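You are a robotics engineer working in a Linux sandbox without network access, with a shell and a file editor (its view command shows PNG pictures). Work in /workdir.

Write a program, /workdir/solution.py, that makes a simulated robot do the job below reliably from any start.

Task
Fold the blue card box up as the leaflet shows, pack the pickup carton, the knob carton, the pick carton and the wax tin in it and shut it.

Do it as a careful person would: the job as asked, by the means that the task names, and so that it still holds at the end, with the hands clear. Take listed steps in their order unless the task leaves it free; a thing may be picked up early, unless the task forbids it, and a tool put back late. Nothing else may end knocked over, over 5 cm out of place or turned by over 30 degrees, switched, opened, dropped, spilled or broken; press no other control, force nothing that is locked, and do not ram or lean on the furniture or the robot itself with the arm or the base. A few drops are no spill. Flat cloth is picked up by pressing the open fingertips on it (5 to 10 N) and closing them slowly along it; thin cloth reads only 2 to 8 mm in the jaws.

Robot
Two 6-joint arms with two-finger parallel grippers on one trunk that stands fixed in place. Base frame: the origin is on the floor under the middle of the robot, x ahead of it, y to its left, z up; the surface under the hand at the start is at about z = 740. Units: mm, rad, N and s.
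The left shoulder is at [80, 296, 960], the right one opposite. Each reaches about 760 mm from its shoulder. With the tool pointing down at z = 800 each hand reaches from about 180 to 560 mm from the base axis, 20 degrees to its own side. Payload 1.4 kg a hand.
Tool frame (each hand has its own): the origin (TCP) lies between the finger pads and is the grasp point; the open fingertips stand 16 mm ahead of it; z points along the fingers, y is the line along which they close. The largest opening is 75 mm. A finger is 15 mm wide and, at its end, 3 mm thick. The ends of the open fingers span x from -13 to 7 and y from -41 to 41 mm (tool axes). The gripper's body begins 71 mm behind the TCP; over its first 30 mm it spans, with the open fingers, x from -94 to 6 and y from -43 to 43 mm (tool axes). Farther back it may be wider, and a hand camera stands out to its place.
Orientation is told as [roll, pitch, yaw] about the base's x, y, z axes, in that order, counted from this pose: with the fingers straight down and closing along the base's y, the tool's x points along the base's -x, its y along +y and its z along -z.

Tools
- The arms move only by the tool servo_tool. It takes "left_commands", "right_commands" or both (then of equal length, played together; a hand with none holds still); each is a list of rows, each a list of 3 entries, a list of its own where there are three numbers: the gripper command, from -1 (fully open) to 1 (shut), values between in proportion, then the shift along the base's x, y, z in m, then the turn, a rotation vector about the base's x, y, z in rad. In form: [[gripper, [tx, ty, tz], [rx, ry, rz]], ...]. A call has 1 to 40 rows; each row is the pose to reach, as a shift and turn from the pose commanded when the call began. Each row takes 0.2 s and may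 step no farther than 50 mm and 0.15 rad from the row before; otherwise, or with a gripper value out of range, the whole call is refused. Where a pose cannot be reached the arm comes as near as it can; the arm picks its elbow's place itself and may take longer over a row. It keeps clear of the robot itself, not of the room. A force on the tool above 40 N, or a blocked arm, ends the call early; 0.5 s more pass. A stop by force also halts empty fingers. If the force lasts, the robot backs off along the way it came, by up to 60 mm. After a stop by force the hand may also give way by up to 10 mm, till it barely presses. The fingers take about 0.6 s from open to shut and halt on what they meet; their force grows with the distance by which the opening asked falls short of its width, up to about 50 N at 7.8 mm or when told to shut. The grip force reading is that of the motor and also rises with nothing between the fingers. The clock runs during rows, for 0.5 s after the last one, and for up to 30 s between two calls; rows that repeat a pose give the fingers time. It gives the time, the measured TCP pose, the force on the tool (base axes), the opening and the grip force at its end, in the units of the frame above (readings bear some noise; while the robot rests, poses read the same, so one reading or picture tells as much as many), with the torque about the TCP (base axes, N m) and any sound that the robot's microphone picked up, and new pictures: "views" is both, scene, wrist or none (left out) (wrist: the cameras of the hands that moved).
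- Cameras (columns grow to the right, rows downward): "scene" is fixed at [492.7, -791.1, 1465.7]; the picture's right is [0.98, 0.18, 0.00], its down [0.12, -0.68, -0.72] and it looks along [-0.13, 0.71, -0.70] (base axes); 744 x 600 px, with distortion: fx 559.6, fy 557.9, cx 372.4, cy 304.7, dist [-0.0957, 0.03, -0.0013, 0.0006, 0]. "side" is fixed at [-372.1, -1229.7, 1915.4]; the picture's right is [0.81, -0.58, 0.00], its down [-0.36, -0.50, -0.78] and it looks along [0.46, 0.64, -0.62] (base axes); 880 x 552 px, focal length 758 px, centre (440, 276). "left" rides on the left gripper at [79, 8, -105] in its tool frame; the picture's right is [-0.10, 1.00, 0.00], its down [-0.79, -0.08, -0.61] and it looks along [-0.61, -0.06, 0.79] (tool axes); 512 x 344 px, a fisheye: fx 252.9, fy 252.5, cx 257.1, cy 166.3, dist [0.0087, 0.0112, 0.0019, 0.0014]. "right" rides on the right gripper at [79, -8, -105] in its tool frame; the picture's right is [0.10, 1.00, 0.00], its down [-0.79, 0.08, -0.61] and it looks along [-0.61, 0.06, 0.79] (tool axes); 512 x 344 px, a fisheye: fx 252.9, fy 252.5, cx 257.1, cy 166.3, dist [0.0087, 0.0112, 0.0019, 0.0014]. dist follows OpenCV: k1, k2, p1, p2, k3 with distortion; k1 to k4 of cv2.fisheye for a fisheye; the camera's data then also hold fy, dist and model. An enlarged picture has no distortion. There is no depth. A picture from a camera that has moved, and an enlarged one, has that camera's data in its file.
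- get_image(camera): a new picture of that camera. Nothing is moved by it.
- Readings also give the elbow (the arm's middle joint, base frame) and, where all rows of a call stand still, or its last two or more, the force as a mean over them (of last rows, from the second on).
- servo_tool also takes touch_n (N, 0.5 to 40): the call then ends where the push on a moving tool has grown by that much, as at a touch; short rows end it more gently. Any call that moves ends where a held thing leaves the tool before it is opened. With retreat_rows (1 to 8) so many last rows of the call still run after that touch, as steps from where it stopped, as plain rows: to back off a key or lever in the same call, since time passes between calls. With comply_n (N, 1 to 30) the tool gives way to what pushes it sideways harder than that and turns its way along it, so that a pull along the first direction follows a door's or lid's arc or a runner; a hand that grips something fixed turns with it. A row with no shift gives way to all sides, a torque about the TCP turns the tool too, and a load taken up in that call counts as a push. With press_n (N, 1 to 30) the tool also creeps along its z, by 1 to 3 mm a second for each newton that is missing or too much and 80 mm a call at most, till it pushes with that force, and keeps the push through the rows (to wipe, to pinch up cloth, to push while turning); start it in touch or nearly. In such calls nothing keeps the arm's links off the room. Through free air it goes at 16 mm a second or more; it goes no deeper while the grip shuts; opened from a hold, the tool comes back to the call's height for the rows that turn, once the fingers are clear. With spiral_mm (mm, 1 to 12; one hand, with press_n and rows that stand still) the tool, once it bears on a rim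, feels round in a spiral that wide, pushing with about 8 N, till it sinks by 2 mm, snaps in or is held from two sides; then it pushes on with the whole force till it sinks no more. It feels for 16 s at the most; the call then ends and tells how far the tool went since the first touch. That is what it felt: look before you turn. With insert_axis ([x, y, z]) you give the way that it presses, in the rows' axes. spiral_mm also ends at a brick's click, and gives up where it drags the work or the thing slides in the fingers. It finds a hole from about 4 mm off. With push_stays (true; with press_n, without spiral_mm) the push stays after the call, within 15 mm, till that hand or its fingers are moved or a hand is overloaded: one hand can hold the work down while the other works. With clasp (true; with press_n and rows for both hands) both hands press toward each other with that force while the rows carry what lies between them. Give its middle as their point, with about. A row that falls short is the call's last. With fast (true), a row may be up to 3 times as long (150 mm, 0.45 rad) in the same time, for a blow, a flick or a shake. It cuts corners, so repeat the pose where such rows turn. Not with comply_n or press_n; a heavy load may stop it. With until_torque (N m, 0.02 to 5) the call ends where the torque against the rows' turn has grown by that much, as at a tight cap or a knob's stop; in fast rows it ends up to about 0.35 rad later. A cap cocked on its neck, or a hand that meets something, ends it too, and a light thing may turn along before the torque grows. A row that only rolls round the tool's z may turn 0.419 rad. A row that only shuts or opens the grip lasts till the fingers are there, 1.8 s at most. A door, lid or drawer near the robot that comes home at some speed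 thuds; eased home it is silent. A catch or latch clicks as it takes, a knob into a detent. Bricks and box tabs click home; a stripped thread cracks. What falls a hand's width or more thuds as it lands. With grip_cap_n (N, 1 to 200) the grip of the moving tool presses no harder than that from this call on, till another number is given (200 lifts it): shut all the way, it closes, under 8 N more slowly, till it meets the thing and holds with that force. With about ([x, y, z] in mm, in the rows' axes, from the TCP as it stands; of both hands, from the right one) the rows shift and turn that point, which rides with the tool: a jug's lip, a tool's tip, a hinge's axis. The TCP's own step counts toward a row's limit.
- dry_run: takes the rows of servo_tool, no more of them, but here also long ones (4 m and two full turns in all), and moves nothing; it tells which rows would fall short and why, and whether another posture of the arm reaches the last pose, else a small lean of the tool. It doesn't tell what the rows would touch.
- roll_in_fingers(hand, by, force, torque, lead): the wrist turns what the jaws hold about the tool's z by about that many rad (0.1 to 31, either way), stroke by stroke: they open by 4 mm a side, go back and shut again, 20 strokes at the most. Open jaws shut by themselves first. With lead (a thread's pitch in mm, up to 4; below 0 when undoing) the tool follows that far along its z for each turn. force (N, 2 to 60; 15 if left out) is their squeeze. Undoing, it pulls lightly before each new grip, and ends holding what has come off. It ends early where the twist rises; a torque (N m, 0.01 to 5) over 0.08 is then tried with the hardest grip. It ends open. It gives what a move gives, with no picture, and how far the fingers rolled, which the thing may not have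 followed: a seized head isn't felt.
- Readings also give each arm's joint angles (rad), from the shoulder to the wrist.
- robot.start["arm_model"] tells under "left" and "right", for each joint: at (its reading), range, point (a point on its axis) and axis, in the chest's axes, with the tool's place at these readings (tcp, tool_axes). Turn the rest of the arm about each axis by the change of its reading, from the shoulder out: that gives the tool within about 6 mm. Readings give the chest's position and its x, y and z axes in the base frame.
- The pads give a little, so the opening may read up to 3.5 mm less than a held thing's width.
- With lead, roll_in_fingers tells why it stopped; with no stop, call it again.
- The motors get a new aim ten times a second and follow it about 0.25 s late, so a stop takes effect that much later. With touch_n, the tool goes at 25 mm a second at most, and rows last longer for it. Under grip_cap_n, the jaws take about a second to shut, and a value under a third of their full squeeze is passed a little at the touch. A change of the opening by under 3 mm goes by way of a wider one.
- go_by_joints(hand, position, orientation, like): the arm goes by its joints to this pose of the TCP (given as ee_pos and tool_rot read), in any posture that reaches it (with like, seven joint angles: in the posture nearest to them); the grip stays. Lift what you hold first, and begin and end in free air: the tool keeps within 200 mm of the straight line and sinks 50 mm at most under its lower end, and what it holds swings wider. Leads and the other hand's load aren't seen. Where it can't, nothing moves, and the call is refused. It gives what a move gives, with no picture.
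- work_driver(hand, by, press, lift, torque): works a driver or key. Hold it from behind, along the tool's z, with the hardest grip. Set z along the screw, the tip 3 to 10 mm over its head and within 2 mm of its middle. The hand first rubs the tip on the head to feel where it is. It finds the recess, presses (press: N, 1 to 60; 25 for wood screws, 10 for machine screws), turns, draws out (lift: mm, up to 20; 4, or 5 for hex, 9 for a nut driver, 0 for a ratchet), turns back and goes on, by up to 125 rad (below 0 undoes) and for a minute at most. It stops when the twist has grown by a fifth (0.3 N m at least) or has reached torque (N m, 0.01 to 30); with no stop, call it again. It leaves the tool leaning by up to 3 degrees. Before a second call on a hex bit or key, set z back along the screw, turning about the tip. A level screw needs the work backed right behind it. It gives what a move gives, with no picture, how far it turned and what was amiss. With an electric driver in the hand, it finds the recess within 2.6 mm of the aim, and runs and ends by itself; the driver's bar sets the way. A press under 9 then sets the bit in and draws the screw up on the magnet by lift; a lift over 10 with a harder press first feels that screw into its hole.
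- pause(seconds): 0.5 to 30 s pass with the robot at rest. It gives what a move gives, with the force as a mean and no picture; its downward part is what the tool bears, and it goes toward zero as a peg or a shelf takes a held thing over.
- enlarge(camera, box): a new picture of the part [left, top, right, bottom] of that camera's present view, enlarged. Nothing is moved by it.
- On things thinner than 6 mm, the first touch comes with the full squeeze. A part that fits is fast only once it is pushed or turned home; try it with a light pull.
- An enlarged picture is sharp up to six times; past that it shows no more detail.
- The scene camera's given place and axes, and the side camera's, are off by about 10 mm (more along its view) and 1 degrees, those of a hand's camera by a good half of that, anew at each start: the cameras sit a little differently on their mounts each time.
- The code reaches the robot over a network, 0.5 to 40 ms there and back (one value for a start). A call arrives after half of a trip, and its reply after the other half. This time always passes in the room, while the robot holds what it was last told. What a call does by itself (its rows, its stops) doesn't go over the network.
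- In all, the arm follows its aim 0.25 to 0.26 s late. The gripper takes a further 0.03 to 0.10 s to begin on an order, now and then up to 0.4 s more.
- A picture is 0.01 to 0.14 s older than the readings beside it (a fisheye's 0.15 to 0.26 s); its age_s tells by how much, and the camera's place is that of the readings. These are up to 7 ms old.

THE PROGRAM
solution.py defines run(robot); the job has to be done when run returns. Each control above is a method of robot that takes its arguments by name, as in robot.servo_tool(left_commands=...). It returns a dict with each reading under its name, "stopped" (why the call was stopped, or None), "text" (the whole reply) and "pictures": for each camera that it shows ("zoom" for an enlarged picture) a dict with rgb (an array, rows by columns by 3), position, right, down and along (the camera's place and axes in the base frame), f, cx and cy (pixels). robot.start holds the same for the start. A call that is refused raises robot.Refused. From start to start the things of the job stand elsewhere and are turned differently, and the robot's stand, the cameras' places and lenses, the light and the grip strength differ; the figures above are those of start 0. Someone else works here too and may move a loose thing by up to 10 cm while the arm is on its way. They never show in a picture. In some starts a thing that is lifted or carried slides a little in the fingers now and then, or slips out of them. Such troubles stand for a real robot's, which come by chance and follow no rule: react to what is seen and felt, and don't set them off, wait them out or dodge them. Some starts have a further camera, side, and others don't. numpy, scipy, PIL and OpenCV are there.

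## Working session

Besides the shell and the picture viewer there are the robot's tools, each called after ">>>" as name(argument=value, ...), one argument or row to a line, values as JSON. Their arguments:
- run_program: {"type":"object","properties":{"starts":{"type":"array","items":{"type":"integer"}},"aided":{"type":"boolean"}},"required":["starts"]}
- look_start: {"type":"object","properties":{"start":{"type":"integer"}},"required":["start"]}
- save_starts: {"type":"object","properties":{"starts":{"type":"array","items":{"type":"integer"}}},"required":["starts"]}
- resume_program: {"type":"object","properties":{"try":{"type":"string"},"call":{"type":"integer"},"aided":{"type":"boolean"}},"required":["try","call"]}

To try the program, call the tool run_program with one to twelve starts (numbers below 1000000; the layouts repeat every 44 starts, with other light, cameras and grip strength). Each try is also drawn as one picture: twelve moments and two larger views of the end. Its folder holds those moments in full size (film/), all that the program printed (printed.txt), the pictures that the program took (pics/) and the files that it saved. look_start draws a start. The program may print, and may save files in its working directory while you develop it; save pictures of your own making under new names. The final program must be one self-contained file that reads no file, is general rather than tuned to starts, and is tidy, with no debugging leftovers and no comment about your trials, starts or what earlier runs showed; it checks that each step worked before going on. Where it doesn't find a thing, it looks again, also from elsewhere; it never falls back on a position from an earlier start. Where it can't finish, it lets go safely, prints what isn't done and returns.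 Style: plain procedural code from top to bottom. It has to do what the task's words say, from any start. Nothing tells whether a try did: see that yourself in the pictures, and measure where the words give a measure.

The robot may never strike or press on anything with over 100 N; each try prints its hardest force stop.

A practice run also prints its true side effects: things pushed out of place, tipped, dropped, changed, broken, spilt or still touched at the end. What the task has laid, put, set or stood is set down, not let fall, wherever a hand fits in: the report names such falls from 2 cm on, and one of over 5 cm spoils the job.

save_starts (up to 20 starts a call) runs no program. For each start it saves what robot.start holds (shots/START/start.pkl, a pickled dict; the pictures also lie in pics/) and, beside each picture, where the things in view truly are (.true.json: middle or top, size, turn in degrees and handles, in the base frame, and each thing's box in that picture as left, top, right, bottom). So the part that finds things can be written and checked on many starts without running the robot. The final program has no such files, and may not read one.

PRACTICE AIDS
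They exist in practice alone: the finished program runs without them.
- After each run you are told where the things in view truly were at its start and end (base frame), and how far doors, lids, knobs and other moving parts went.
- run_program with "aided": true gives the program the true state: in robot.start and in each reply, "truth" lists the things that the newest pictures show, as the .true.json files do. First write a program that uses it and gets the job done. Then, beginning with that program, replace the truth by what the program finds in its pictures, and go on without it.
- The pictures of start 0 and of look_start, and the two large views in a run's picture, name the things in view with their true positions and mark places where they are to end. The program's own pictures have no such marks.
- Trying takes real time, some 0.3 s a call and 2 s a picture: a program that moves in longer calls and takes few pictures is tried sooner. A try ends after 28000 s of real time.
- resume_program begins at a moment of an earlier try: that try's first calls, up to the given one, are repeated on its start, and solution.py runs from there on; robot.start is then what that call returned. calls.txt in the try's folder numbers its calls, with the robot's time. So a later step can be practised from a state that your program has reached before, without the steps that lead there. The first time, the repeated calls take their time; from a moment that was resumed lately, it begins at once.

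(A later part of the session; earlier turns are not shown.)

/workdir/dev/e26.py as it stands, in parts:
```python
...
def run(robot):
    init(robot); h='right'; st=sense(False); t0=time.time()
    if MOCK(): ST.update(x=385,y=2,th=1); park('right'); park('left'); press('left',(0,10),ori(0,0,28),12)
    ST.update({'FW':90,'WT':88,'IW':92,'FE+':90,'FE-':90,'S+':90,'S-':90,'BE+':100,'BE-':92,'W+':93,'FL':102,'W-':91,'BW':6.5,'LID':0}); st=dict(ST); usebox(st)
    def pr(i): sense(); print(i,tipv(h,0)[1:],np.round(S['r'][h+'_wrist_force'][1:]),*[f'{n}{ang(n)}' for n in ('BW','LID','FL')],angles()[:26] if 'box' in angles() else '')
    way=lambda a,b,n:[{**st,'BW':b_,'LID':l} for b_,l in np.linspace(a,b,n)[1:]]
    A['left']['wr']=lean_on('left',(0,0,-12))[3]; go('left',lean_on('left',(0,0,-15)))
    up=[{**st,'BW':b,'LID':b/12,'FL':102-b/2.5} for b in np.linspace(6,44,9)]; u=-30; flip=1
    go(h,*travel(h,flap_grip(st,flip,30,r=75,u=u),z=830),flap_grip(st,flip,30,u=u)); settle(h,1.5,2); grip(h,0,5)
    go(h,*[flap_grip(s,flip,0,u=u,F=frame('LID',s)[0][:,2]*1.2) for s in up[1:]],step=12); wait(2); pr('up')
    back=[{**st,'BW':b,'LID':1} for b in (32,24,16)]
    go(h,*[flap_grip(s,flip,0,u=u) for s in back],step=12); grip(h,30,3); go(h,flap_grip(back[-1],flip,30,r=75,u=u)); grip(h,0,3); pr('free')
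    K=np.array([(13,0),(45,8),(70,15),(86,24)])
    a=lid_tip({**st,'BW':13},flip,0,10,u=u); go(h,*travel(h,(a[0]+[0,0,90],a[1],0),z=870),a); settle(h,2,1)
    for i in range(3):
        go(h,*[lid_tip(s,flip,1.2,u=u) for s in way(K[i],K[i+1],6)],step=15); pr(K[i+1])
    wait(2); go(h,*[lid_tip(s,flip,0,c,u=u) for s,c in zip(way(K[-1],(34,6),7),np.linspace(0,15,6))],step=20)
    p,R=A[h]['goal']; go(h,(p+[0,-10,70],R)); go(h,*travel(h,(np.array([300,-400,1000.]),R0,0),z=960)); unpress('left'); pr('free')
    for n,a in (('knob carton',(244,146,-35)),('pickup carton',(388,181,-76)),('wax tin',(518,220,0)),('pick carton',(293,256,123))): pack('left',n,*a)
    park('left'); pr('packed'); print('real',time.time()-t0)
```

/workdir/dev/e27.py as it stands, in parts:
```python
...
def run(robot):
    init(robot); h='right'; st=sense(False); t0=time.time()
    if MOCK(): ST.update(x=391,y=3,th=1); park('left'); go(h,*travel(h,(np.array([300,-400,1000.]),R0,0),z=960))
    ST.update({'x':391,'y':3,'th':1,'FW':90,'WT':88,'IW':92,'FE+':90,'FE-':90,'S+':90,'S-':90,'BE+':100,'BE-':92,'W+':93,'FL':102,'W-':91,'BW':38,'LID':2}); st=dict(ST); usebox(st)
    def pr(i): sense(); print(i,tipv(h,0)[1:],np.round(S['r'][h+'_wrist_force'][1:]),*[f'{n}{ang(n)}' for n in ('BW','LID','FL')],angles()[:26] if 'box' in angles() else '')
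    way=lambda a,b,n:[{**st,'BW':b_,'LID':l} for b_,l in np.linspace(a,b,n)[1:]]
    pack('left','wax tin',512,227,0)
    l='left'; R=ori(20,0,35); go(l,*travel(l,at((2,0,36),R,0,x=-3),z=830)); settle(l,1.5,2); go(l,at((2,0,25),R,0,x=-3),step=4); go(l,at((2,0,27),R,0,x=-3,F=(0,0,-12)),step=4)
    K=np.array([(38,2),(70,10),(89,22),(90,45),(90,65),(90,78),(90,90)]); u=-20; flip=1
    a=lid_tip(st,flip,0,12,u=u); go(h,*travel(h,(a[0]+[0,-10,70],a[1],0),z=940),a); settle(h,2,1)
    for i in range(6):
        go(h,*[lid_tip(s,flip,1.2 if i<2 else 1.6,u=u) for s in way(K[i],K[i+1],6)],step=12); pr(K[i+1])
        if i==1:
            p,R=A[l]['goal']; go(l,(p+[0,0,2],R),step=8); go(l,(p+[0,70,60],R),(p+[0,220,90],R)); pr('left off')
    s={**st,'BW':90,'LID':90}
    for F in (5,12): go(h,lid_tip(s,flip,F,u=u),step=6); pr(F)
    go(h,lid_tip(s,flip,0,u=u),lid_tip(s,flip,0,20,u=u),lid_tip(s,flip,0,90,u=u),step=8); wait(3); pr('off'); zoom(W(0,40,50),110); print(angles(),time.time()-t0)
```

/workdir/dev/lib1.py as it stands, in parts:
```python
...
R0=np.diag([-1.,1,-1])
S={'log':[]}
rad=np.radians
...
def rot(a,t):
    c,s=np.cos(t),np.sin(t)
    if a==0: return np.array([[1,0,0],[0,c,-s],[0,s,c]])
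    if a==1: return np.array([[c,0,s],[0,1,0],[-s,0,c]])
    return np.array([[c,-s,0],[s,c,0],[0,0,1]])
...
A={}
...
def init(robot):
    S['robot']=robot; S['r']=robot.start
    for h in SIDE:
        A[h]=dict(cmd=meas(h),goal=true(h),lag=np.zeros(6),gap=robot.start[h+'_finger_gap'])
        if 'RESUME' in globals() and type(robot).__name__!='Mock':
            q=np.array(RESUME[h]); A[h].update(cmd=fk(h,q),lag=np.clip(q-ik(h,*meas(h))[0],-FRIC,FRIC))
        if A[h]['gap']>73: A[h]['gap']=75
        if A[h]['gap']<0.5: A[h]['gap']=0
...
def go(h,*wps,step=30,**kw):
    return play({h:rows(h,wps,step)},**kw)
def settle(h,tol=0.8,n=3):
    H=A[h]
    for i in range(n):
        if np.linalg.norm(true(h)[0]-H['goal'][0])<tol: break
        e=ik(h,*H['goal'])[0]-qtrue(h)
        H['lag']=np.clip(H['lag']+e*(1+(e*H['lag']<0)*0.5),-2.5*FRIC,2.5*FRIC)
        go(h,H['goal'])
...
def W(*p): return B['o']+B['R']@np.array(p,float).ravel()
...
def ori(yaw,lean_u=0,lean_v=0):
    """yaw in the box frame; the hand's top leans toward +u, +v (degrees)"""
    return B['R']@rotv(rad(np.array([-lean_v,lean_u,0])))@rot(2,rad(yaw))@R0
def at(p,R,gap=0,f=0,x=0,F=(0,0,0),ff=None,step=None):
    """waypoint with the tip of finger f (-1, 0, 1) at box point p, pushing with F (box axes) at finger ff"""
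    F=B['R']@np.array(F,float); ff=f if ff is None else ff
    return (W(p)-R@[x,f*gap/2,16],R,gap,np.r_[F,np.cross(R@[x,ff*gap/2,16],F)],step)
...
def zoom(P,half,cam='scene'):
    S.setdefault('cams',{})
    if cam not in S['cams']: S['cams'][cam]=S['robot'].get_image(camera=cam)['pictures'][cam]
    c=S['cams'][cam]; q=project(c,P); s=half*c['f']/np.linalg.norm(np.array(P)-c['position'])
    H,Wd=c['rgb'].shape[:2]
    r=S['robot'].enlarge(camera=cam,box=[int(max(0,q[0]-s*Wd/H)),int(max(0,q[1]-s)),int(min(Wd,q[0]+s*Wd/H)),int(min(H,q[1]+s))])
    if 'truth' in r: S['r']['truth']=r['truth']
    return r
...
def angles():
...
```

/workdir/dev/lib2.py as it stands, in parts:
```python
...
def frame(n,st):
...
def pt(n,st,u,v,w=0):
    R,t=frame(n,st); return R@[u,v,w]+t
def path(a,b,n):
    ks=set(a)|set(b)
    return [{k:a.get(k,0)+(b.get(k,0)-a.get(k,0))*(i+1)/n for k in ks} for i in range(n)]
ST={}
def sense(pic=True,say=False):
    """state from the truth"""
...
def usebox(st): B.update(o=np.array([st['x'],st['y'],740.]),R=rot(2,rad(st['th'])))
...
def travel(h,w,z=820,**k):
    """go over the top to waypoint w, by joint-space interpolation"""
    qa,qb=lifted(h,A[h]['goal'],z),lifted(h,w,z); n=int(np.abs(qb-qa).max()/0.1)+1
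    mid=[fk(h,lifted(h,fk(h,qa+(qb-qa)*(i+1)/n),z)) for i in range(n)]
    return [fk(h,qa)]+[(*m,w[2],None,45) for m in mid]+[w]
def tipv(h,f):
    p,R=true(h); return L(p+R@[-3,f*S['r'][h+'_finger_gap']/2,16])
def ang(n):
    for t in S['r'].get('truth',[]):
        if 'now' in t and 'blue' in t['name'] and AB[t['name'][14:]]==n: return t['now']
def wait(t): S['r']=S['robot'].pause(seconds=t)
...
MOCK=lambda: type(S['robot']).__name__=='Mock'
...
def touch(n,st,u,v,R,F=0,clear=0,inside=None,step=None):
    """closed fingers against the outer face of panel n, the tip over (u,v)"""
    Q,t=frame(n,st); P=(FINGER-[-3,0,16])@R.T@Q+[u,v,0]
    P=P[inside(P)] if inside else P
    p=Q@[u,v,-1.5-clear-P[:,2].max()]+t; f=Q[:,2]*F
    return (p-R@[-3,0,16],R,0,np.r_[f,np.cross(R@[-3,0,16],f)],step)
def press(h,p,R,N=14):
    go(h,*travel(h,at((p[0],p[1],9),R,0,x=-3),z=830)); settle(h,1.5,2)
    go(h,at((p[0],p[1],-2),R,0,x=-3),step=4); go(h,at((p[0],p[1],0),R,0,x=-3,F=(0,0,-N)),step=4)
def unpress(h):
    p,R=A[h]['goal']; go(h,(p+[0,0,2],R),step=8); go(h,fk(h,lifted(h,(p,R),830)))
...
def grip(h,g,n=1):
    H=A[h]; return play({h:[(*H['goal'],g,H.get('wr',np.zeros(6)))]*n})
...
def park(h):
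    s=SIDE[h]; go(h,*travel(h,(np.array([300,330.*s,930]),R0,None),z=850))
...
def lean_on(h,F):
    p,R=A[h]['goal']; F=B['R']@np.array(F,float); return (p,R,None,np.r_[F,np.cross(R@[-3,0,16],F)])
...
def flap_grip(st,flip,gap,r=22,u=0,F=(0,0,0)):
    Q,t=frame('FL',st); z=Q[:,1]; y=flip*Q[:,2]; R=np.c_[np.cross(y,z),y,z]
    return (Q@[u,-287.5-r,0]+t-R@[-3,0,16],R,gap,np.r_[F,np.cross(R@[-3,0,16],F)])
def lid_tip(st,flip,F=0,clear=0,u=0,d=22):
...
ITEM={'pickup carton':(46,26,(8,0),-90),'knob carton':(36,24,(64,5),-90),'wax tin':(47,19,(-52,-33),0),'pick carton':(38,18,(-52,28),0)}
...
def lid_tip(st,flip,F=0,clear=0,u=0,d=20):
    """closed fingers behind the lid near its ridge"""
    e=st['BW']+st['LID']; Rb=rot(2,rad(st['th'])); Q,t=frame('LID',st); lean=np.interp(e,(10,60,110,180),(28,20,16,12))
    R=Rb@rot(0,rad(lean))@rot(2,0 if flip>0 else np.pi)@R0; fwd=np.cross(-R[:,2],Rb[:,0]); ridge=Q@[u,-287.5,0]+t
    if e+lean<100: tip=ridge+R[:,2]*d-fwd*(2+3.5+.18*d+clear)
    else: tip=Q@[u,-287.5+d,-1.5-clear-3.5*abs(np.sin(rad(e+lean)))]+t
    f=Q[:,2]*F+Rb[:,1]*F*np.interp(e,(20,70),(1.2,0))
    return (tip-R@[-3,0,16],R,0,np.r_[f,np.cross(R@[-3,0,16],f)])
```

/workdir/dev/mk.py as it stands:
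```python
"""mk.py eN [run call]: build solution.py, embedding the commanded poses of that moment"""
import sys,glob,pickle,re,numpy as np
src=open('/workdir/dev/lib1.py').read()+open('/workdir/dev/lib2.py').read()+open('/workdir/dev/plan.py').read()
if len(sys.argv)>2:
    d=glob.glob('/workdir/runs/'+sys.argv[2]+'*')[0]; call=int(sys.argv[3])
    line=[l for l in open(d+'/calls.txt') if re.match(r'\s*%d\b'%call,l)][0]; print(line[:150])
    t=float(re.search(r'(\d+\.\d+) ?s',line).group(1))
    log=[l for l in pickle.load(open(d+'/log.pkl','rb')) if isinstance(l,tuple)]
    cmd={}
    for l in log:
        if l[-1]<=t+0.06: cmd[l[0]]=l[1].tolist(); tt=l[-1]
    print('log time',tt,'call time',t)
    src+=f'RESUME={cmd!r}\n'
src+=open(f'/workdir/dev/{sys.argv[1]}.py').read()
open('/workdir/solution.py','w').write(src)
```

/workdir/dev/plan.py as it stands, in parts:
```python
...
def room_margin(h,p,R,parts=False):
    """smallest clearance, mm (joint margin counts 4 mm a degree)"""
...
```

>>> resume_program(
  try="076_start0",
  call=525,
  aided=true,
)

```text
start 0: the program ran to its end; ended at 978 s after 43 calls; force stops 0; side effects: order knobs was dropped, not set down; knob carton was let fall 5 cm into its place; picture: runs/077_start0/film.png
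truly, at the start (base frame, mm): blue card box middle [354.0, -99.0, 741.0], turned -155.0 degrees; pickup carton middle [388.0, 181.0, 753.0], turned -76.0 degrees; blue card box inside top [355.0, -100.0, 743.0], turned -155.0 degrees; knob carton middle [244.0, 146.0, 752.0], turned -35.0 degrees; pick carton middle [293.0, 256.0, 749.0], turned 123.0 degrees; wax tin middle [518.0, 220.0, 749.0], turned 92.0 degrees; blue card box right front ear middle [192.0, -56.0, 741.0], turned to -0.0 degrees (shut 90.0, open 0.0); blue card box right side middle [238.0, -153.0, 741.0], turned to -0.0 degrees (shut 90.0, open 0.0); blue card box front wall middle [308.0, -1.0, 741.0], turned to -0.0 degrees (shut 90.0, open 0.0); blue card box wall top middle [295.0, 26.0, 741.0], turned to 0.0 degrees (shut 90.0, open 0.0); new roller middle [338.0, 360.0, 758.0], turned -70.0 degrees; blue card box inner wall middle [283.0, 53.0, 741.0], turned to 0.0 degrees (shut 90.0, open 0.0); blue card box right back ear middle [284.0, -250.0, 741.0], turned to 0.0 degrees (shut 90.0, open 0.0); blue card box back wall middle [400.0, -196.0, 741.0], turned to -0.0 degrees (shut 90.0, open 0.0); crank middle [353.0, 485.0, 805.0], turned -90.0 degrees; blue card box left front ear middle [424.0, 53.0, 741.0], turned to -0.0 degrees (shut 90.0, open 0.0)
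truly, at the end (base frame, mm): blue card box middle [387.0, 43.0, 741.0], turned -180.0 degrees; pickup carton middle [388.0, 181.0, 753.0], turned -76.0 degrees; blue card box inside top [387.0, 41.0, 743.0], turned -180.0 degrees; knob carton middle [244.0, 149.0, 752.0], turned -34.0 degrees; pick carton middle [293.0, 256.0, 749.0], turned 123.0 degrees; wax tin middle [518.0, 220.0, 749.0], turned 92.0 degrees; blue card box wall top middle [386.0, 122.0, 794.0], turned to 92.6 degrees (shut 90.0, open 0.0); blue card box inner wall middle [386.0, 118.0, 768.0], turned to 86.6 degrees (shut 90.0, open 0.0); blue card box front wall middle [386.0, 125.0, 768.0], turned to 89.5 degrees (shut 90.0, open 0.0); blue card box right side middle [285.0, 43.0, 768.0], turned to 89.5 degrees (shut 90.0, open 0.0); blue card box right front ear middle [314.0, 121.0, 768.0], turned to 89.6 degrees (shut 90.0, open 0.0); blue card box right back ear middle [314.0, -35.0, 768.0], turned to 91.4 degrees (shut 90.0, open 0.0); blue card box left front ear middle [459.0, 122.0, 768.0], turned to 89.6 degrees (shut 90.0, open 0.0); blue card box left back ear middle [460.0, -30.0, 768.0], turned to 100.6 degrees (shut 90.0, open 0.0); blue card box left side middle [488.0, 43.0, 768.0], turned to 89.5 degrees (shut 90.0, open 0.0); blue card box back wall middle [387.0, -60.0, 757.0], turned to 36.6 degrees (shut 90.0, open 0.0)
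truly, parts that move: blue card box right front ear turns from 90 (shut) to 0 (open) degrees: -0 at the start, -0 to 89.6 on the way, 89.6 at the end; blue card box right side turns from 90 (shut) to 0 (open) degrees: -0 at the start, -0 to 89.5 on the way, 89.5 at the end; blue card box front wall turns from 90 (shut) to 0 (open) degrees: -0 at the start, -0 to 89.5 on the way, 89.5 at the end; blue card box wall top turns from 90 (shut) to 0 (open) degrees: 0 at the start, 0 to 92.7 on the way, 92.6 at the end; blue card box inner wall turns from 90 (shut) to 0 (open) degrees: 0 at the start, 0 to 86.6 on the way, 86.6 at the end; blue card box right back ear turns from 90 (shut) to 0 (open) degrees: 0 at the start, 0 to 91.6 on the way, 91.4 at the end; blue card box back wall turns from 90 (shut) to 0 (open) degrees: -0 at the start, -0 to 90.5 on the way, 36.6 at the end; blue card box left front ear turns from 90 (shut) to 0 (open) degrees: -0 at the start, -0 to 89.6 on the way, 89.6 at the end
TEXT left hand out of reach, approached as far as the arm can: row 1 (row 1: joint 4 at its end (1 is at the shoulder); short by 39.0 m
wax tin 40.9 0.1 TEXT left hand out of reach, approached as far as the arm can: row 2 (row 2: joint 4 at its end (1 is at the shoulder); short by 5.0 mm
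[-249.1  208.8  223.1]
TEXT left hand out of reach, approached as far as the arm can: row 2 (row 2: joint 4 at its end (1 is at the shoulder); short by 22.0 m
TEXT left hand out of reach, approached as far as the arm can: row 1 (row 1: joint 4 at its end (1 is at the shoulder); short by 4.0 mm
[70 10] [-163.7  181.8] [-2. -2.] BW36.6 LID2.0 FL102.5 
[89 22] [-74.7 179.8] [-2. -2.] BW36.6 LID2.0 FL102.5 
TEXT left hand out of reach, approached as far as the arm can: row 1 (row 1: joint 4 at its end (1 is at the shoulder); short by 17.0 m
left off [-74.4 179.9] [-4. -2.] BW36.6 LID2.0 FL102.5 
[90 45] [-25.4 149.4] [-6. -2.] BW36.6 LID2.0 FLNone 
[90 65] [ -0.6 109.5] [-6. -0.] BW36.6 LIDNone FLNone 
[90 78] [ 7.9 81.4] [-2.  1.] BW36.6 LIDNone FLNone 
[90 90] [ 8.4 51.2] [2. 2.] BW36.6 LIDNone FLNone 
5 [ 1.7 40.3] [0. 2.] BW36.6 LIDNone FLNone 
12 [-11.9  16.2] [-2.  2.] BW36.6 LIDNone FLNone 
off [  9.6 144.4] [-0. -1.] BW36.6 LIDNone FLNone 
| WT92.6 IW86.6 FW89.5 S-89.5 FE-89.6 BE-91.4 FE+89.6 BE+100.6 S+89.5 BW36.6 50.51730966567993
```

```bash
cd /workdir; python3 dev/mont.py last '*zoom' 4 400 0.75 -11::
```

```text
/workdir/runs/077_start0 11
```

View /tmp/m.png

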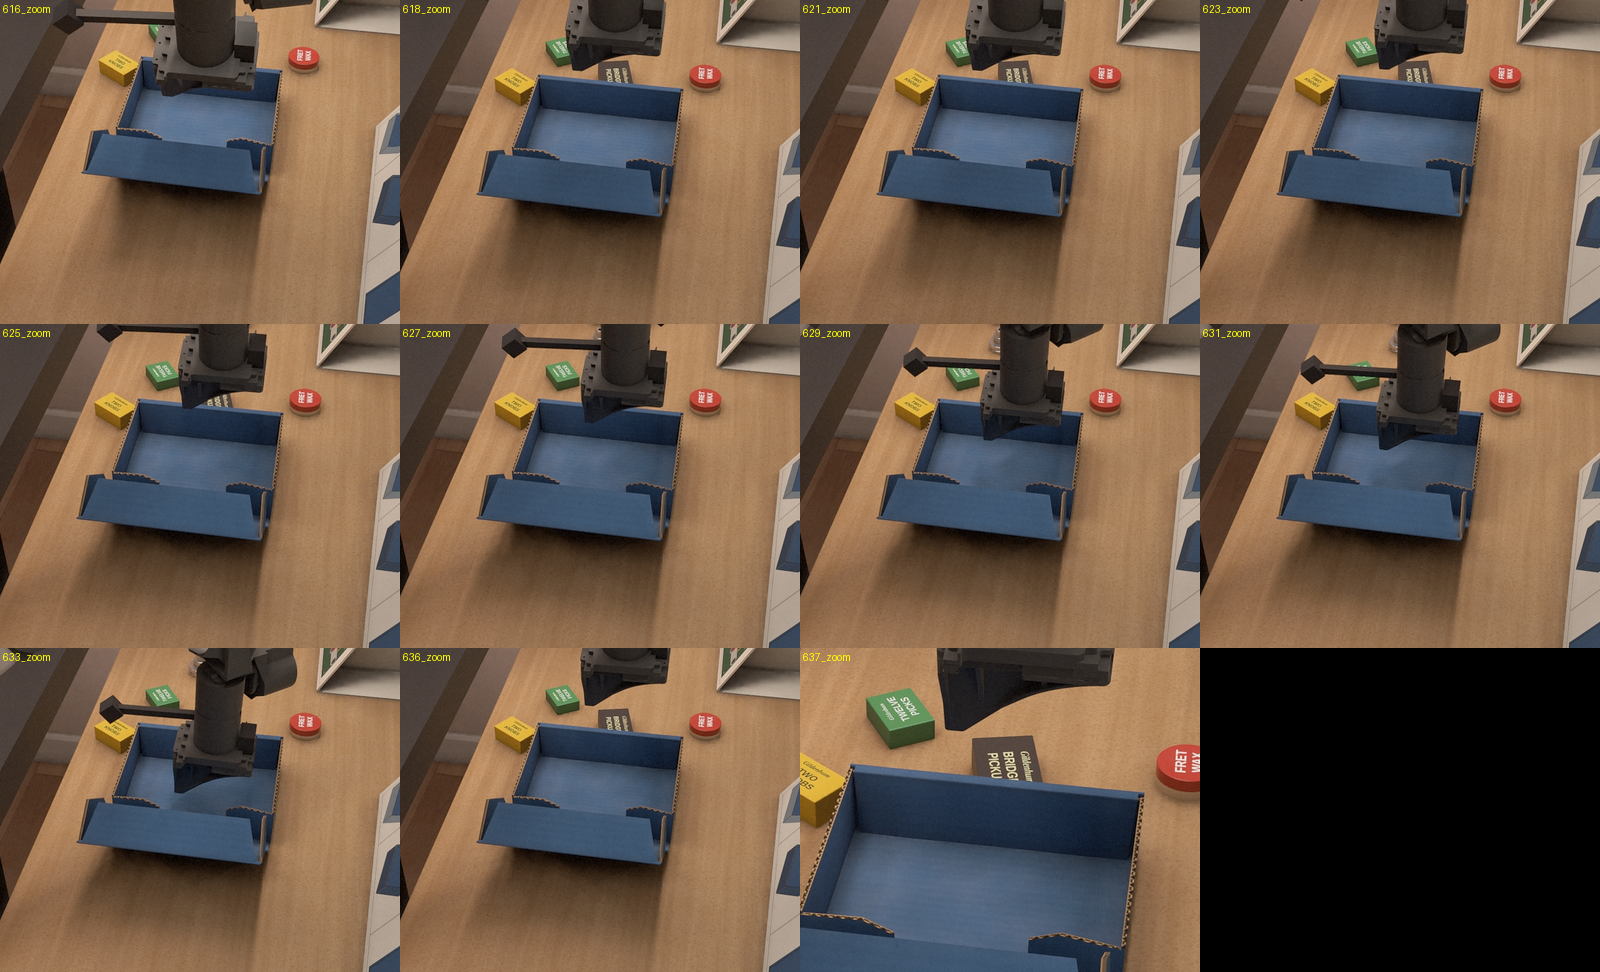

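```bash
cd /workdir; grep -n enlarge runs/076_start0/calls.txt | tail -3; cat >> dev/lib2.py <<'E'
def pack(h,name,x,y,yaw):
    w,ht,(u,v),py=ITEM[name]
    for i in range(3):
        mk=lambda a,z,g:(np.array([x,y,740+z])-rot(2,rad(a))@R0@[-5,0,16],rot(2,rad(a))@R0,g)
        a=max((yaw,yaw+180),key=lambda a:room_margin(h,*mk(a,6,0)[:2])[0]); g=min(75,w+26)
        go(h,*travel(h,mk(a,60,g),z=830),mk(a,35,g)); settle(h); go(h,mk(a,5,g),step=10); grip(h,0,5); print(name,S['r'][h+'_finger_gap'],S['r'][h+'_finger_force'],end=' ')
        go(h,mk(a,85,0),step=15)
        if MOCK() or S['r'][h+'_finger_gap']>w-5: break
        grip(h,g,3); zoom(np.array([x,y,750]),50); t=[t for t in S['r']['truth'] if t['name']==name][0]; x,y=t['centre'][:2]; yaw=t['yaw']
    R=ori(py); go(h,*travel(h,at((u,v,85),R,0,x=-5),z=830),at((u,v,45),R,0,x=-5)); settle(h); go(h,at((u,v,6.5),R,0,x=-5),step=10)
    print(S['r'][h+'_finger_gap']); grip(h,w+8,3); go(h,at((u,v,85),R,w+8,x=-5))
E
python3 - <<'E'
s=open('/workdir/dev/e27.py').read()
s=s.replace("    pack('left','wax tin',512,227,0)\n","    for n,a in (('knob carton',(244,146,-35)),('pickup carton',(388,181,-76)),('wax tin',(518,220,0)),('pick carton',(293,256,123))): pack('left',n,*a)\n")
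open('/workdir/dev/e27.py','w').write(s)
E
```

```text
463:463 848.2 s enlarge
470:470 860.9 s enlarge
525:525 943.6 s enlarge
```

```bash
cd /workdir; python3 dev/mk.py e27 076 470; python3 dev/mock.py | grep -E 'plan|mock|tight|LIMIT|Error|flip'
```

```text
470 860.9 s enlarge

log time 860.8 call time 860.9
mock ok 76 calls 117 s
tight (call: arms, body) {3: (99, -3), 4: (99, 3), 5: (99, 0), 6: (99, 1), 7: (99, -7), 8: (99, -7), 9: (99, -3)}
```

>>> resume_program(
  try="076_start0",
  call=470,
  aided=true,
)

```text
start 0: the program ran to its end; ended at 992 s after 94 calls; force stops 0; side effects: none; picture: runs/078_start0/film.png
truly, at the start (base frame, mm): blue card box middle [354.0, -99.0, 741.0], turned -155.0 degrees; pickup carton middle [388.0, 181.0, 753.0], turned -76.0 degrees; blue card box inside top [355.0, -100.0, 743.0], turned -155.0 degrees; knob carton middle [244.0, 146.0, 752.0], turned -35.0 degrees; pick carton middle [293.0, 256.0, 749.0], turned 123.0 degrees; wax tin middle [518.0, 220.0, 749.0], turned 92.0 degrees; blue card box right front ear middle [192.0, -56.0, 741.0], turned to -0.0 degrees (shut 90.0, open 0.0); blue card box right side middle [238.0, -153.0, 741.0], turned to -0.0 degrees (shut 90.0, open 0.0); blue card box front wall middle [308.0, -1.0, 741.0], turned to -0.0 degrees (shut 90.0, open 0.0); blue card box wall top middle [295.0, 26.0, 741.0], turned to 0.0 degrees (shut 90.0, open 0.0); new roller middle [338.0, 360.0, 758.0], turned -70.0 degrees; blue card box inner wall middle [283.0, 53.0, 741.0], turned to 0.0 degrees (shut 90.0, open 0.0); blue card box right back ear middle [284.0, -250.0, 741.0], turned to 0.0 degrees (shut 90.0, open 0.0); blue card box back wall middle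 [400.0, -196.0, 741.0], turned to -0.0 degrees (shut 90.0, open 0.0); crank middle [353.0, 485.0, 805.0], turned -90.0 degrees; blue card box left front ear middle [424.0, 53.0, 741.0], turned to -0.0 degrees (shut 90.0, open 0.0)
truly, at the end (base frame, mm): blue card box middle [395.0, 5.0, 741.0], turned 179.0 degrees; pickup carton middle [396.0, 4.0, 756.0], turned -89.0 degrees; blue card box inside top [395.0, 3.0, 743.0], turned 179.0 degrees; knob carton middle [454.0, 8.0, 755.0], turned -89.0 degrees; pick carton middle [340.0, 34.0, 752.0], turned 180.0 degrees; wax tin middle [340.0, -27.0, 752.0], turned 92.0 degrees; blue card box wall top middle [397.0, 83.0, 794.0], turned to 92.6 degrees (shut 90.0, open 0.0); blue card box lid flap middle [394.0, -64.0, 924.0], turned to 102.0 degrees (shut 90.0, open 0.0); blue card box inner wall middle [397.0, 80.0, 768.0], turned to 86.6 degrees (shut 90.0, open 0.0); blue card box front wall middle [397.0, 87.0, 768.0], turned to 89.5 degrees (shut 90.0, open 0.0); blue card box right front ear middle [324.0, 85.0, 768.0], turned to 89.6 degrees (shut 90.0, open 0.0); blue card box right lid wing middle [297.0, -75.0, 857.0], turned to 90.6 degrees (shut 90.0, open 0.0); blue card box lid middle [393.0, -98.0, 857.0], turned to 51.2 degrees (shut 90.0, open 0.0); blue card box right side middle [294.0, 7.0, 768.0], turned to 89.6 degrees (shut 90.0, open 0.0); blue card box left front ear middle [469.0, 82.0, 768.0], turned to 89.6 degrees (shut 90.0, open 0.0); new roller middle [338.0, 360.0, 758.0], turned -70.0 degrees
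truly, parts that move: blue card box right front ear turns from 90 (shut) to 0 (open) degrees: -0 at the start, -0 to 89.6 on the way, 89.6 at the end; blue card box right side turns from 90 (shut) to 0 (open) degrees: -0 at the start, -0 to 89.6 on the way, 89.6 at the end; blue card box front wall turns from 90 (shut) to 0 (open) degrees: -0 at the start, -0 to 89.5 on the way, 89.5 at the end; blue card box wall top turns from 90 (shut) to 0 (open) degrees: 0 at the start, 0 to 92.7 on the way, 92.6 at the end; blue card box inner wall turns from 90 (shut) to 0 (open) degrees: 0 at the start, 0 to 86.6 on the way, 86.6 at the end; blue card box right back ear turns from 90 (shut) to 0 (open) degrees: 0 at the start, 0 to 91.6 on the way, 90.1 at the end; blue card box back wall turns from 90 (shut) to 0 (open) degrees: -0 at the start, -0 to 90.5 on the way, 90.5 at the end; blue card box left front ear turns from 90 (shut) to 0 (open) degrees: -0 at the start, -0 to 89.6 on the way, 89.6 at the end
knob carton 35.2 49.9 TEXT stopped in row 6 (left hand): the held thing left the tool; the commanded pose is now the measured one
knob carton 35.2 49.7 35.2
pickup carton 45.6 50.1 45.6
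wax tin 45.8 49.9 45.8
pick carton 36.4 49.9 36.4
[70 10] [-127.3  181.8] [-4. -3.] BW72.1 LID6.6 FL102.5 
[89 22] [-42.1 179.8] [-5. -2.] BW90.5 LID17.0 FL102.5 
left off [-41.8 179.9] [-4. -1.] BW90.5 LID17.0 FL102.5 
[90 45] [  9.  151.3] [-6. -1.] BW90.5 LID42.4 FL102.5 
[90 65] [ 37.6 113.9] [-7.  0.] BW90.5 LID63.2 FL102.4 
[90 78] [48.  85.6] [-1.  3.] BW90.5 LID76.3 FL102.3 
[90 90] [49.2 55.7] [0. 2.] BW90.5 LID90.0 FL102.1 
5 [47.9 49.4] [-3.  4.] BW90.5 LID92.5 FL102.0 
12 [47.2 48.1] [-1. 10.] BW90.5 LID92.5 FL102.1 
off [ 48.4 146.3] [-2. -2.] BWNone LID51.2 FL102.0 
| WT92.6 FL102.0 IW86.6 FW89.5 W-90.6 LID51.2 S-89.6 FE+89.6 W+93.3 143.92931461334229
```

```bash
cd /workdir; python3 dev/mont.py last '*zoom' 4 400 0.75 -11::
```

```text
/workdir/runs/078_start0 11
```

View /tmp/m.png

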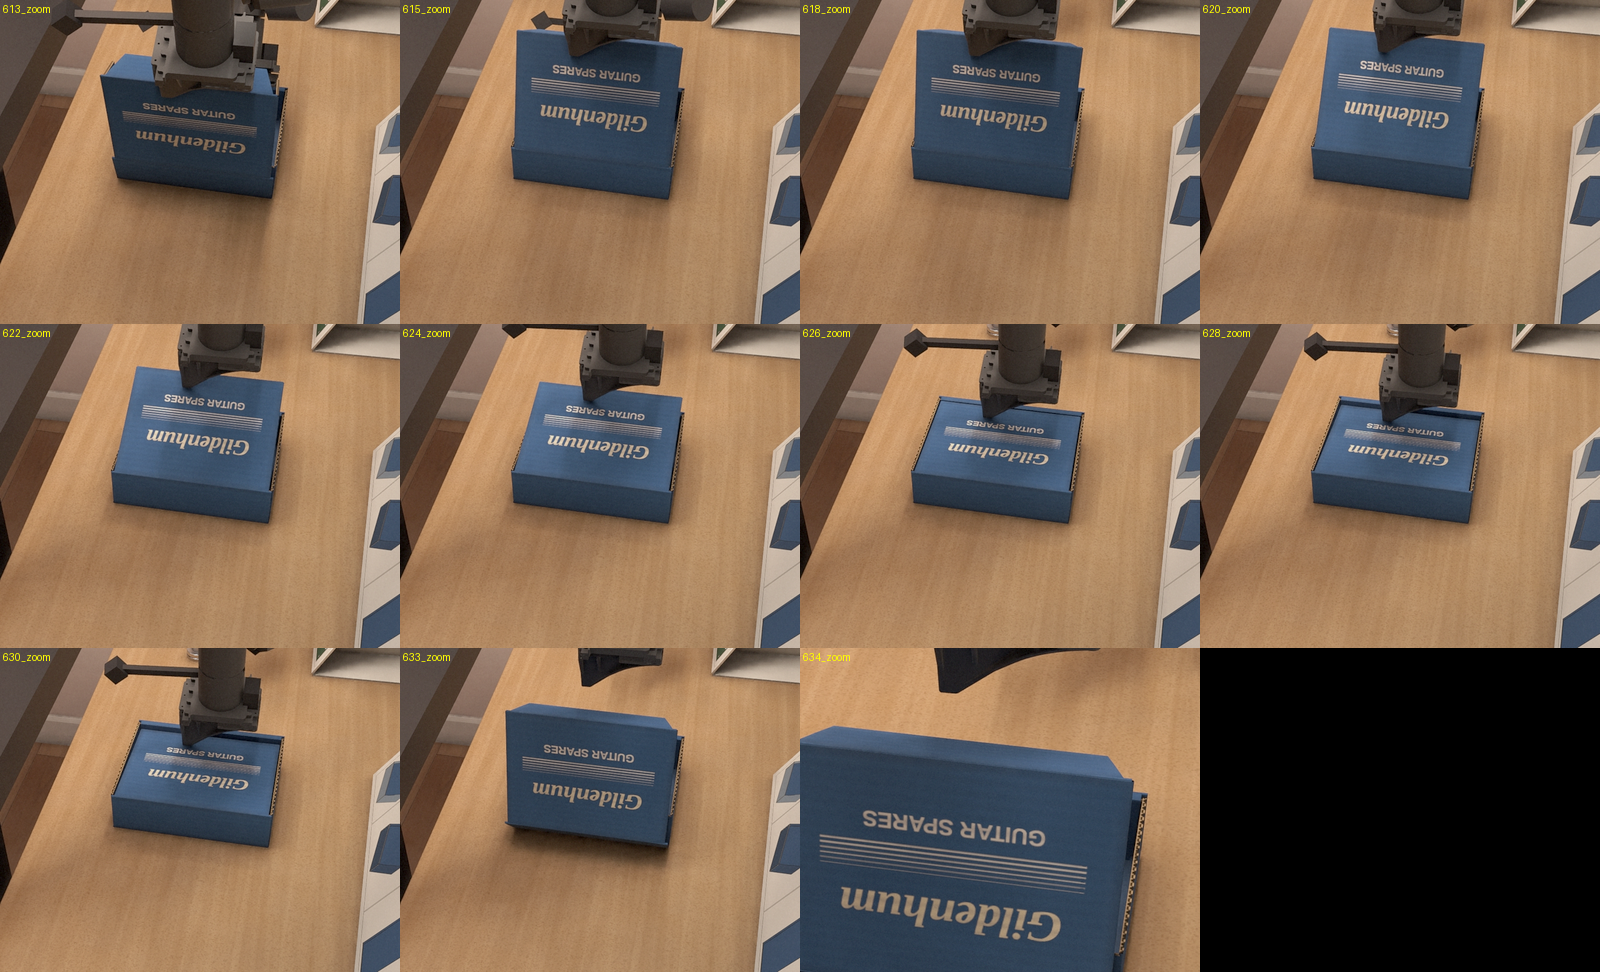

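```bash
cd /workdir; cat >> dev/lib2.py <<'E'
def flap_tip(st,N,T=0,clear=0,r=28,u=0,lean=45,yaw=0):
    Q,t=frame('FL',st); R=rot(2,rad(st['th']))@rot(0,-rad(lean))@rot(2,rad(yaw))@R0
    w=touch('FL',st,u,-287.5-r,R,N,clear,lambda P:(P[:,1]>-332)&(P[:,1]<-287)); f=Q[:,2]*N-Q[:,1]*T
    return (w[0],R,0,np.r_[f,np.cross(R@[-3,0,16],f)])
E
cat > dev/e28.py <<'E'
import time
def run(robot):
    init(robot); h='right'; l='left'; st=sense(False); t0=time.time()
    if MOCK(): ST.update(x=385,y=2,th=1); park('right'); park('left'); press('left',(0,10),ori(0,0,28),12)
    ST.update({'FW':90,'WT':88,'IW':92,'FE+':90,'FE-':90,'S+':90,'S-':90,'BE+':100,'BE-':92,'W+':93,'FL':102,'W-':91,'BW':6.5,'LID':0}); st=dict(ST); usebox(st)
    def pr(i,h='right'): sense(); print(i,tipv(h,0)[1:],np.round(S['r'][h+'_wrist_force'][1:]),*[f'{n}{ang(n)}' for n in ('BW','LID','FL')],f"{ST['x']:.0f} {ST['y']:.0f}",angles()[:26] if 'box' in angles() else '')
    way=lambda a,b,n:[{**st,'BW':b_,'LID':l} for b_,l in np.linspace(a,b,n)[1:]]
    A[l]['wr']=lean_on(l,(0,0,-12))[3]; go(l,lean_on(l,(0,0,-15)))
    R=ori(0); un=lambda y,F,c=0,up=0: at((0,-287.5-30*np.cos(rad(y))+(5+c)*np.sin(rad(y)),3+30*np.sin(rad(y))+3*np.cos(rad(y))+up),R,0,x=-3,F=(0,-F*np.sin(rad(y)),-F*np.cos(rad(y))))
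    go(h,*travel(h,un(102,0,18,70),z=830),un(102,0,18,15)); go(h,*[un(y,(104-y)/12) for y in np.linspace(100,22,9)],step=8); settle(h,2,2); pr('unbend'); go(h,un(40,0),un(60,0,10),un(70,0,15,60),step=12); pr('rest')
    st['FL']=ang('FL') or 58
    if MOCK(): st['FL']=58
    up=[{**st,'BW':b,'LID':b/12,'FL':st['FL']+8-b/6} for b in np.linspace(3,66,11)]; u=-30; flip=1; s0=up[0]
    go(h,*travel(h,flap_grip(s0,flip,30,r=75,u=u),z=830),flap_grip(s0,flip,30,u=u)); settle(h,1.5,2); grip(h,0,5)
    go(h,*[flap_grip(s,flip,0,u=u,F=frame('LID',s)[0][:,2]*1.2) for s in up[1:]],step=12); pr('up')
    back=[{**st,'BW':b,'LID':1} for b in (55,45,35,27)]
    go(h,*[flap_grip(s,flip,0,u=u) for s in back],step=12); grip(h,30,3); go(h,flap_grip(back[-1],flip,30,r=75,u=u)); grip(h,0,3)
    go(h,*travel(h,(np.array([300,-400,1000.]),R0,0),z=960)); unpress(l); pr('free'); zoom(pt('BW',st,0,-110),60); print(angles())
    for n,a in (('knob carton',(244,146,-35)),('pickup carton',(388,181,-76)),('wax tin',(518,220,0)),('pick carton',(293,256,123))): pack(l,n,*a)
    park(l); print(time.time()-t0)
E
python3 dev/mk.py e28 073 444; python3 dev/mock.py | grep -E 'plan|mock|tight|LIMIT|Error|flip'
```

```text
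444 820.0 s enlarge

log time 819.9 call time 820.0
LIMIT right [ 354.8 -160.8  954.9] [ 33.1  35.6  68.5  92.  112.3  36. ] -0.07
mock FAILED at call 18
tight (call: arms, body) {}
```

```bash
cd /workdir; python3 - <<'E'
s=open('/workdir/dev/e28.py').read()
s=s.replace("st['FL']+8-b/6} for b in np.linspace(3,66,11)","st['FL']+8-b/4} for b in np.linspace(3,64,11)")
s=s.replace("    park(l); print(time.time()-t0)\n","""    shut(st,pr)
def shut(st,pr):
    h='right'; l='left'; fl=st['FL']; st.update(x=ST['x'],y=ST['y'],th=ST['th'],BW=25,LID=1)
    way=lambda a,b,n:[{**st,'BW':b_,'LID':l} for b_,l in np.linspace(a,b,n)[1:]]
    R=ori(20,0,35); go(l,*travel(l,at((2,0,36),R,0,x=-3),z=830)); settle(l,1.5,2); go(l,at((2,0,25),R,0,x=-3),step=4); go(l,at((2,0,27),R,0,x=-3,F=(0,0,-12)),step=4)
    K=np.array([(25,1),(70,10),(89,20),(90,45),(90,66)]); u=-50; flip=1
    a=lid_tip(st,flip,0,14,u=u); go(h,*travel(h,(a[0]+[0,-20,90],a[1],0),z=940),a); settle(h,2,1)
    for i in range(4):
        go(h,*[lid_tip(s,flip,1.3 if i<2 else 1.6,u=u) for s in way(K[i],K[i+1],6)],step=12)
        if i==1:
            pr(K[i+1]); p,R=A[l]['goal']; go(l,(p+[0,0,2],R),step=8); go(l,(p+[0,70,60],R),(p+[0,220,90],R))
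    settle(h,1.5,2); pr('down'); st.update(x=ST['x'],y=ST['y'],th=ST['th'],BW=90,LID=66)
    k=0.005; need=lambda s:(lambda N:(N,(0.11-N*(0.028+0.153*np.cos(rad(s['FL']))))/(0.153*np.sin(rad(s['FL'])))))(k*(s['FL']-fl)/0.028)
    tip=lambda s,**kw:flap_tip(s,*need(s),u=30,**kw)
    go(l,flap_tip(st,0,clear=40,u=30),flap_tip(st,0,clear=6,u=30)); settle(l,1.5,2); s={**st,'FL':fl+9,'LID':68}; go(l,tip(s),step=5); pr('take',l)
    go(h,lid_tip(st,flip,0,3,u=u),lid_tip(st,flip,0,45,u=u),step=12); R=ori(0); b=lambda z,N=0,F=0:at((0,-96.5,z),R,0,x=-3,F=(0,F,-N))
    go(h,b(130),b(70),b(8)); settle(h,1.5,1); go(h,b(-3),b(-1,12),step=4); go(h,b(-1,12,2)); pr('back',l)
    for fl_,lid in ((85,68),(100,68),(108,69),(106,73),(100,78)):
        n={**st,'FL':fl_,'LID':lid}; go(l,*[tip(x) for x in path(s,n,3)],step=5); s=n; pr((fl_,lid),l)
    go(l,flap_tip({**s,'FL':96},0,clear=3,u=30),step=5); p,R=A[l]['goal']; go(l,(p+[0,25,45],R)); pr('let',l)
    R=ori(0,0,15); top=lambda z,N=0:at((20,55,z),R,0,x=-3,F=(0,0,-N)); go(l,top(125)); go(l,top(100),top(52,3),top(50,10),step=8); pr('press',l)
    go(l,top(52),top(70),step=5); go(l,top(130)); unpress(h); park(l); park(h); wait(5); pr('end'); zoom(W(0,40,50),110); print(angles())
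""")
open('/workdir/dev/e28.py','w').write(s)
E
python3 dev/mk.py e28 073 444; python3 dev/mock.py | grep -E 'plan|mock|tight|LIMIT|Error|flip'
```

```text
444 820.0 s enlarge

log time 819.9 call time 820.0
LIMIT right [ 354.7 -154.7  959.9] [ 32.9  34.8  67.6  91.7 109.9  35.2] -0.07
mock FAILED at call 18
tight (call: arms, body) {}
```

```bash
cd /workdir; sed -i 's/np.linspace(3,64,11)\]; u=-30/np.linspace(3,58,11)]; u=-45/; s/for b in (55,45,35,27)/for b in (48,40,32,24)/; s/BW=25,LID=1/BW=21,LID=1/; s/(25,1),(70,10)/(21,1),(70,10)/' dev/e28.py; python3 dev/mk.py e28 073 444; python3 dev/mock.py | grep -E 'plan|mock|tight|LIMIT|Error|flip'
```

```text
444 820.0 s enlarge

log time 819.9 call time 820.0
mock ok 120 calls 185 s
tight (call: arms, body) {26: (99, -2), 27: (99, 2), 28: (99, 0), 29: (99, 1), 30: (99, -7), 31: (99, -7), 32: (99, -3), 97: (-3, 99), 98: (1, 99), 99: (-2, 99), 100: (-3, 99)}
```

```bash
cd /workdir; sed -i 's/(10,60,110,180),(28,20,16,12)/(10,60,110,180),(28,22,22,24)/' dev/lib2.py; python3 dev/mk.py e28 073 444; python3 dev/mock.py | grep -E 'plan|mock|tight|LIMIT|Error|flip'
```

```text
444 820.0 s enlarge

log time 819.9 call time 820.0
mock ok 120 calls 185 s
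tight (call: arms, body) {26: (99, -2), 27: (99, 2), 28: (99, 0), 29: (99, 1), 30: (99, -7), 31: (99, -7), 32: (99, -3)}
```

>>> resume_program(
  try="073_start0",
  call=444,
  aided=true,
)

```text
start 0: the program ran to its end; ended at 1008 s after 130 calls; force stops 0; side effects: none; picture: runs/079_start0/film.png
truly, at the start (base frame, mm): blue card box middle [354.0, -99.0, 741.0], turned -155.0 degrees; pickup carton middle [388.0, 181.0, 753.0], turned -76.0 degrees; blue card box inside top [355.0, -100.0, 743.0], turned -155.0 degrees; knob carton middle [244.0, 146.0, 752.0], turned -35.0 degrees; pick carton middle [293.0, 256.0, 749.0], turned 123.0 degrees; wax tin middle [518.0, 220.0, 749.0], turned 92.0 degrees; blue card box right front ear middle [192.0, -56.0, 741.0], turned to -0.0 degrees (shut 90.0, open 0.0); blue card box right side middle [238.0, -153.0, 741.0], turned to -0.0 degrees (shut 90.0, open 0.0); blue card box front wall middle [308.0, -1.0, 741.0], turned to -0.0 degrees (shut 90.0, open 0.0); blue card box wall top middle [295.0, 26.0, 741.0], turned to 0.0 degrees (shut 90.0, open 0.0); new roller middle [338.0, 360.0, 758.0], turned -70.0 degrees; blue card box inner wall middle [283.0, 53.0, 741.0], turned to 0.0 degrees (shut 90.0, open 0.0); blue card box right back ear middle [284.0, -250.0, 741.0], turned to 0.0 degrees (shut 90.0, open 0.0); blue card box back wall middle [400.0, -196.0, 741.0], turned to -0.0 degrees (shut 90.0, open 0.0); crank middle [353.0, 485.0, 805.0], turned -90.0 degrees; blue card box left front ear middle [424.0, 53.0, 741.0], turned to -0.0 degrees (shut 90.0, open 0.0)
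truly, at the end (base frame, mm): blue card box middle [390.0, 2.0, 741.0], turned -180.0 degrees; pickup carton middle [392.0, 3.0, 756.0], turned -89.0 degrees; blue card box inside top [390.0, 1.0, 743.0], turned -180.0 degrees; knob carton middle [449.0, 10.0, 755.0], turned -88.0 degrees; pick carton middle [331.0, 29.0, 752.0], turned 179.0 degrees; wax tin middle [333.0, -31.0, 752.0], turned 94.0 degrees; new roller middle [338.0, 360.0, 758.0], turned -70.0 degrees; blue card box lid flap middle [391.0, -295.0, 767.0], turned to 62.3 degrees (shut 90.0, open 0.0); blue card box right lid wing middle [294.0, -212.0, 766.0], turned to 90.6 degrees (shut 90.0, open 0.0); crank middle [353.0, 485.0, 805.0], turned -90.0 degrees; red thumb nut middle [353.0, 520.0, 813.0], turned -90.0 degrees; small black nut middle [376.0, 487.0, 779.0], turned -90.0 degrees; white spacer middle [353.0, 520.0, 802.0], turned -93.0 degrees; brass guide roller middle [376.0, 487.0, 767.0], turned -90.0 degrees; blue card box lid middle [391.0, -209.0, 745.0], turned to -0.5 degrees (shut 90.0, open 0.0); rusty roller middle [353.0, 520.0, 778.0], turned -90.0 degrees
truly, parts that move: blue card box right front ear turns from 90 (shut) to 0 (open) degrees: -0 at the start, -0 to 89.6 on the way, 89.6 at the end; blue card box right side turns from 90 (shut) to 0 (open) degrees: -0 at the start, -0 to 89.5 on the way, 89.5 at the end; blue card box front wall turns from 90 (shut) to 0 (open) degrees: -0 at the start, -0 to 89.5 on the way, 89.5 at the end; blue card box wall top turns from 90 (shut) to 0 (open) degrees: 0 at the start, 0 to 92.7 on the way, 92.6 at the end; blue card box inner wall turns from 90 (shut) to 0 (open) degrees: 0 at the start, 0 to 86.6 on the way,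 86.6 at the end; blue card box right back ear turns from 90 (shut) to 0 (open) degrees: 0 at the start, 0 to 91.6 on the way, 88.1 at the end; blue card box back wall turns from 90 (shut) to 0 (open) degrees: -0 at the start, -0 to 54.8 on the way, 2 at the end; blue card box left front ear turns from 90 (shut) to 0 (open) degrees: -0 at the start, -0 to 89.6 on the way, 89.6 at the end
unbend [-311.9   18.5] [1. 1.] BWNone LID-4.2 FL34.9 385 2 
rest [-276.8   93.6] [-0. -2.] BWNone LIDNone FL46.9 385 2 
up [-171.3  201.4] [-4. -4.] BW54.8 LID10.3 FL37.8 385 1 
free [-400.7  243.9] [-0.  1.] BW17.6 LIDNone FL49.8 385 1 
| WT92.6 IW86.6 FW89.5 FE+89.6 S-89.5 S+89.5 BE-91.6 BE+100.7 BW17.6 FL49.8
knob carton 35.2 49.8 35.2
pickup carton 45.8 49.4 45.8
wax tin 46.0 50.1 45.9
pick carton 36.1 50.3 36.1
[89 20] [-40.4 182.5] [-2. -1.] BW11.3 LIDNone FLNone 390 2 
down [ 34.9 106.2] [ 4. -2.] BW11.3 LIDNone FLNone 390 2 
take [82.1 96.1] [0. 2.] BW11.3 LIDNone FLNone 390 2 
back [82.  95.6] [1. 2.] BW0.1 LID-0.0 FLNone 390 2 
(85, 68) [60.8 87.5] [0. 0.] BW0.1 LID-0.0 FLNone 390 2 
(100, 68) [47.6 89.3] [0. 1.] BW0.1 LID-0.0 FLNone 390 2 
(108, 69) [40.2 87.8] [2. 2.] BW0.1 LID-0.0 FLNone 390 2 
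(106, 73) [40.5 82.4] [-0.  2.] BW0.1 LID-0.0 FLNone 390 2 
(100, 78) [46.5 71.4] [-1.  2.] BW0.1 LID-0.0 FLNone 390 2 
let [102.9 103.5] [-1. -3.] BW0.1 LID-0.0 FLNone 390 2 
press [64.3 30.5] [-1.  4.] BW0.0 LID-0.0 FLNone 390 2 
end [-335.1  173.2] [0. 0.] BWNone LID-0.5 FL62.3 390 2 
| FL62.3 W-90.6 W+93.3
```

```bash
cd /workdir; python3 dev/mont.py last '*zoom' 6 320 0.75 -18::
```

```text
/workdir/runs/079_start0 18
```

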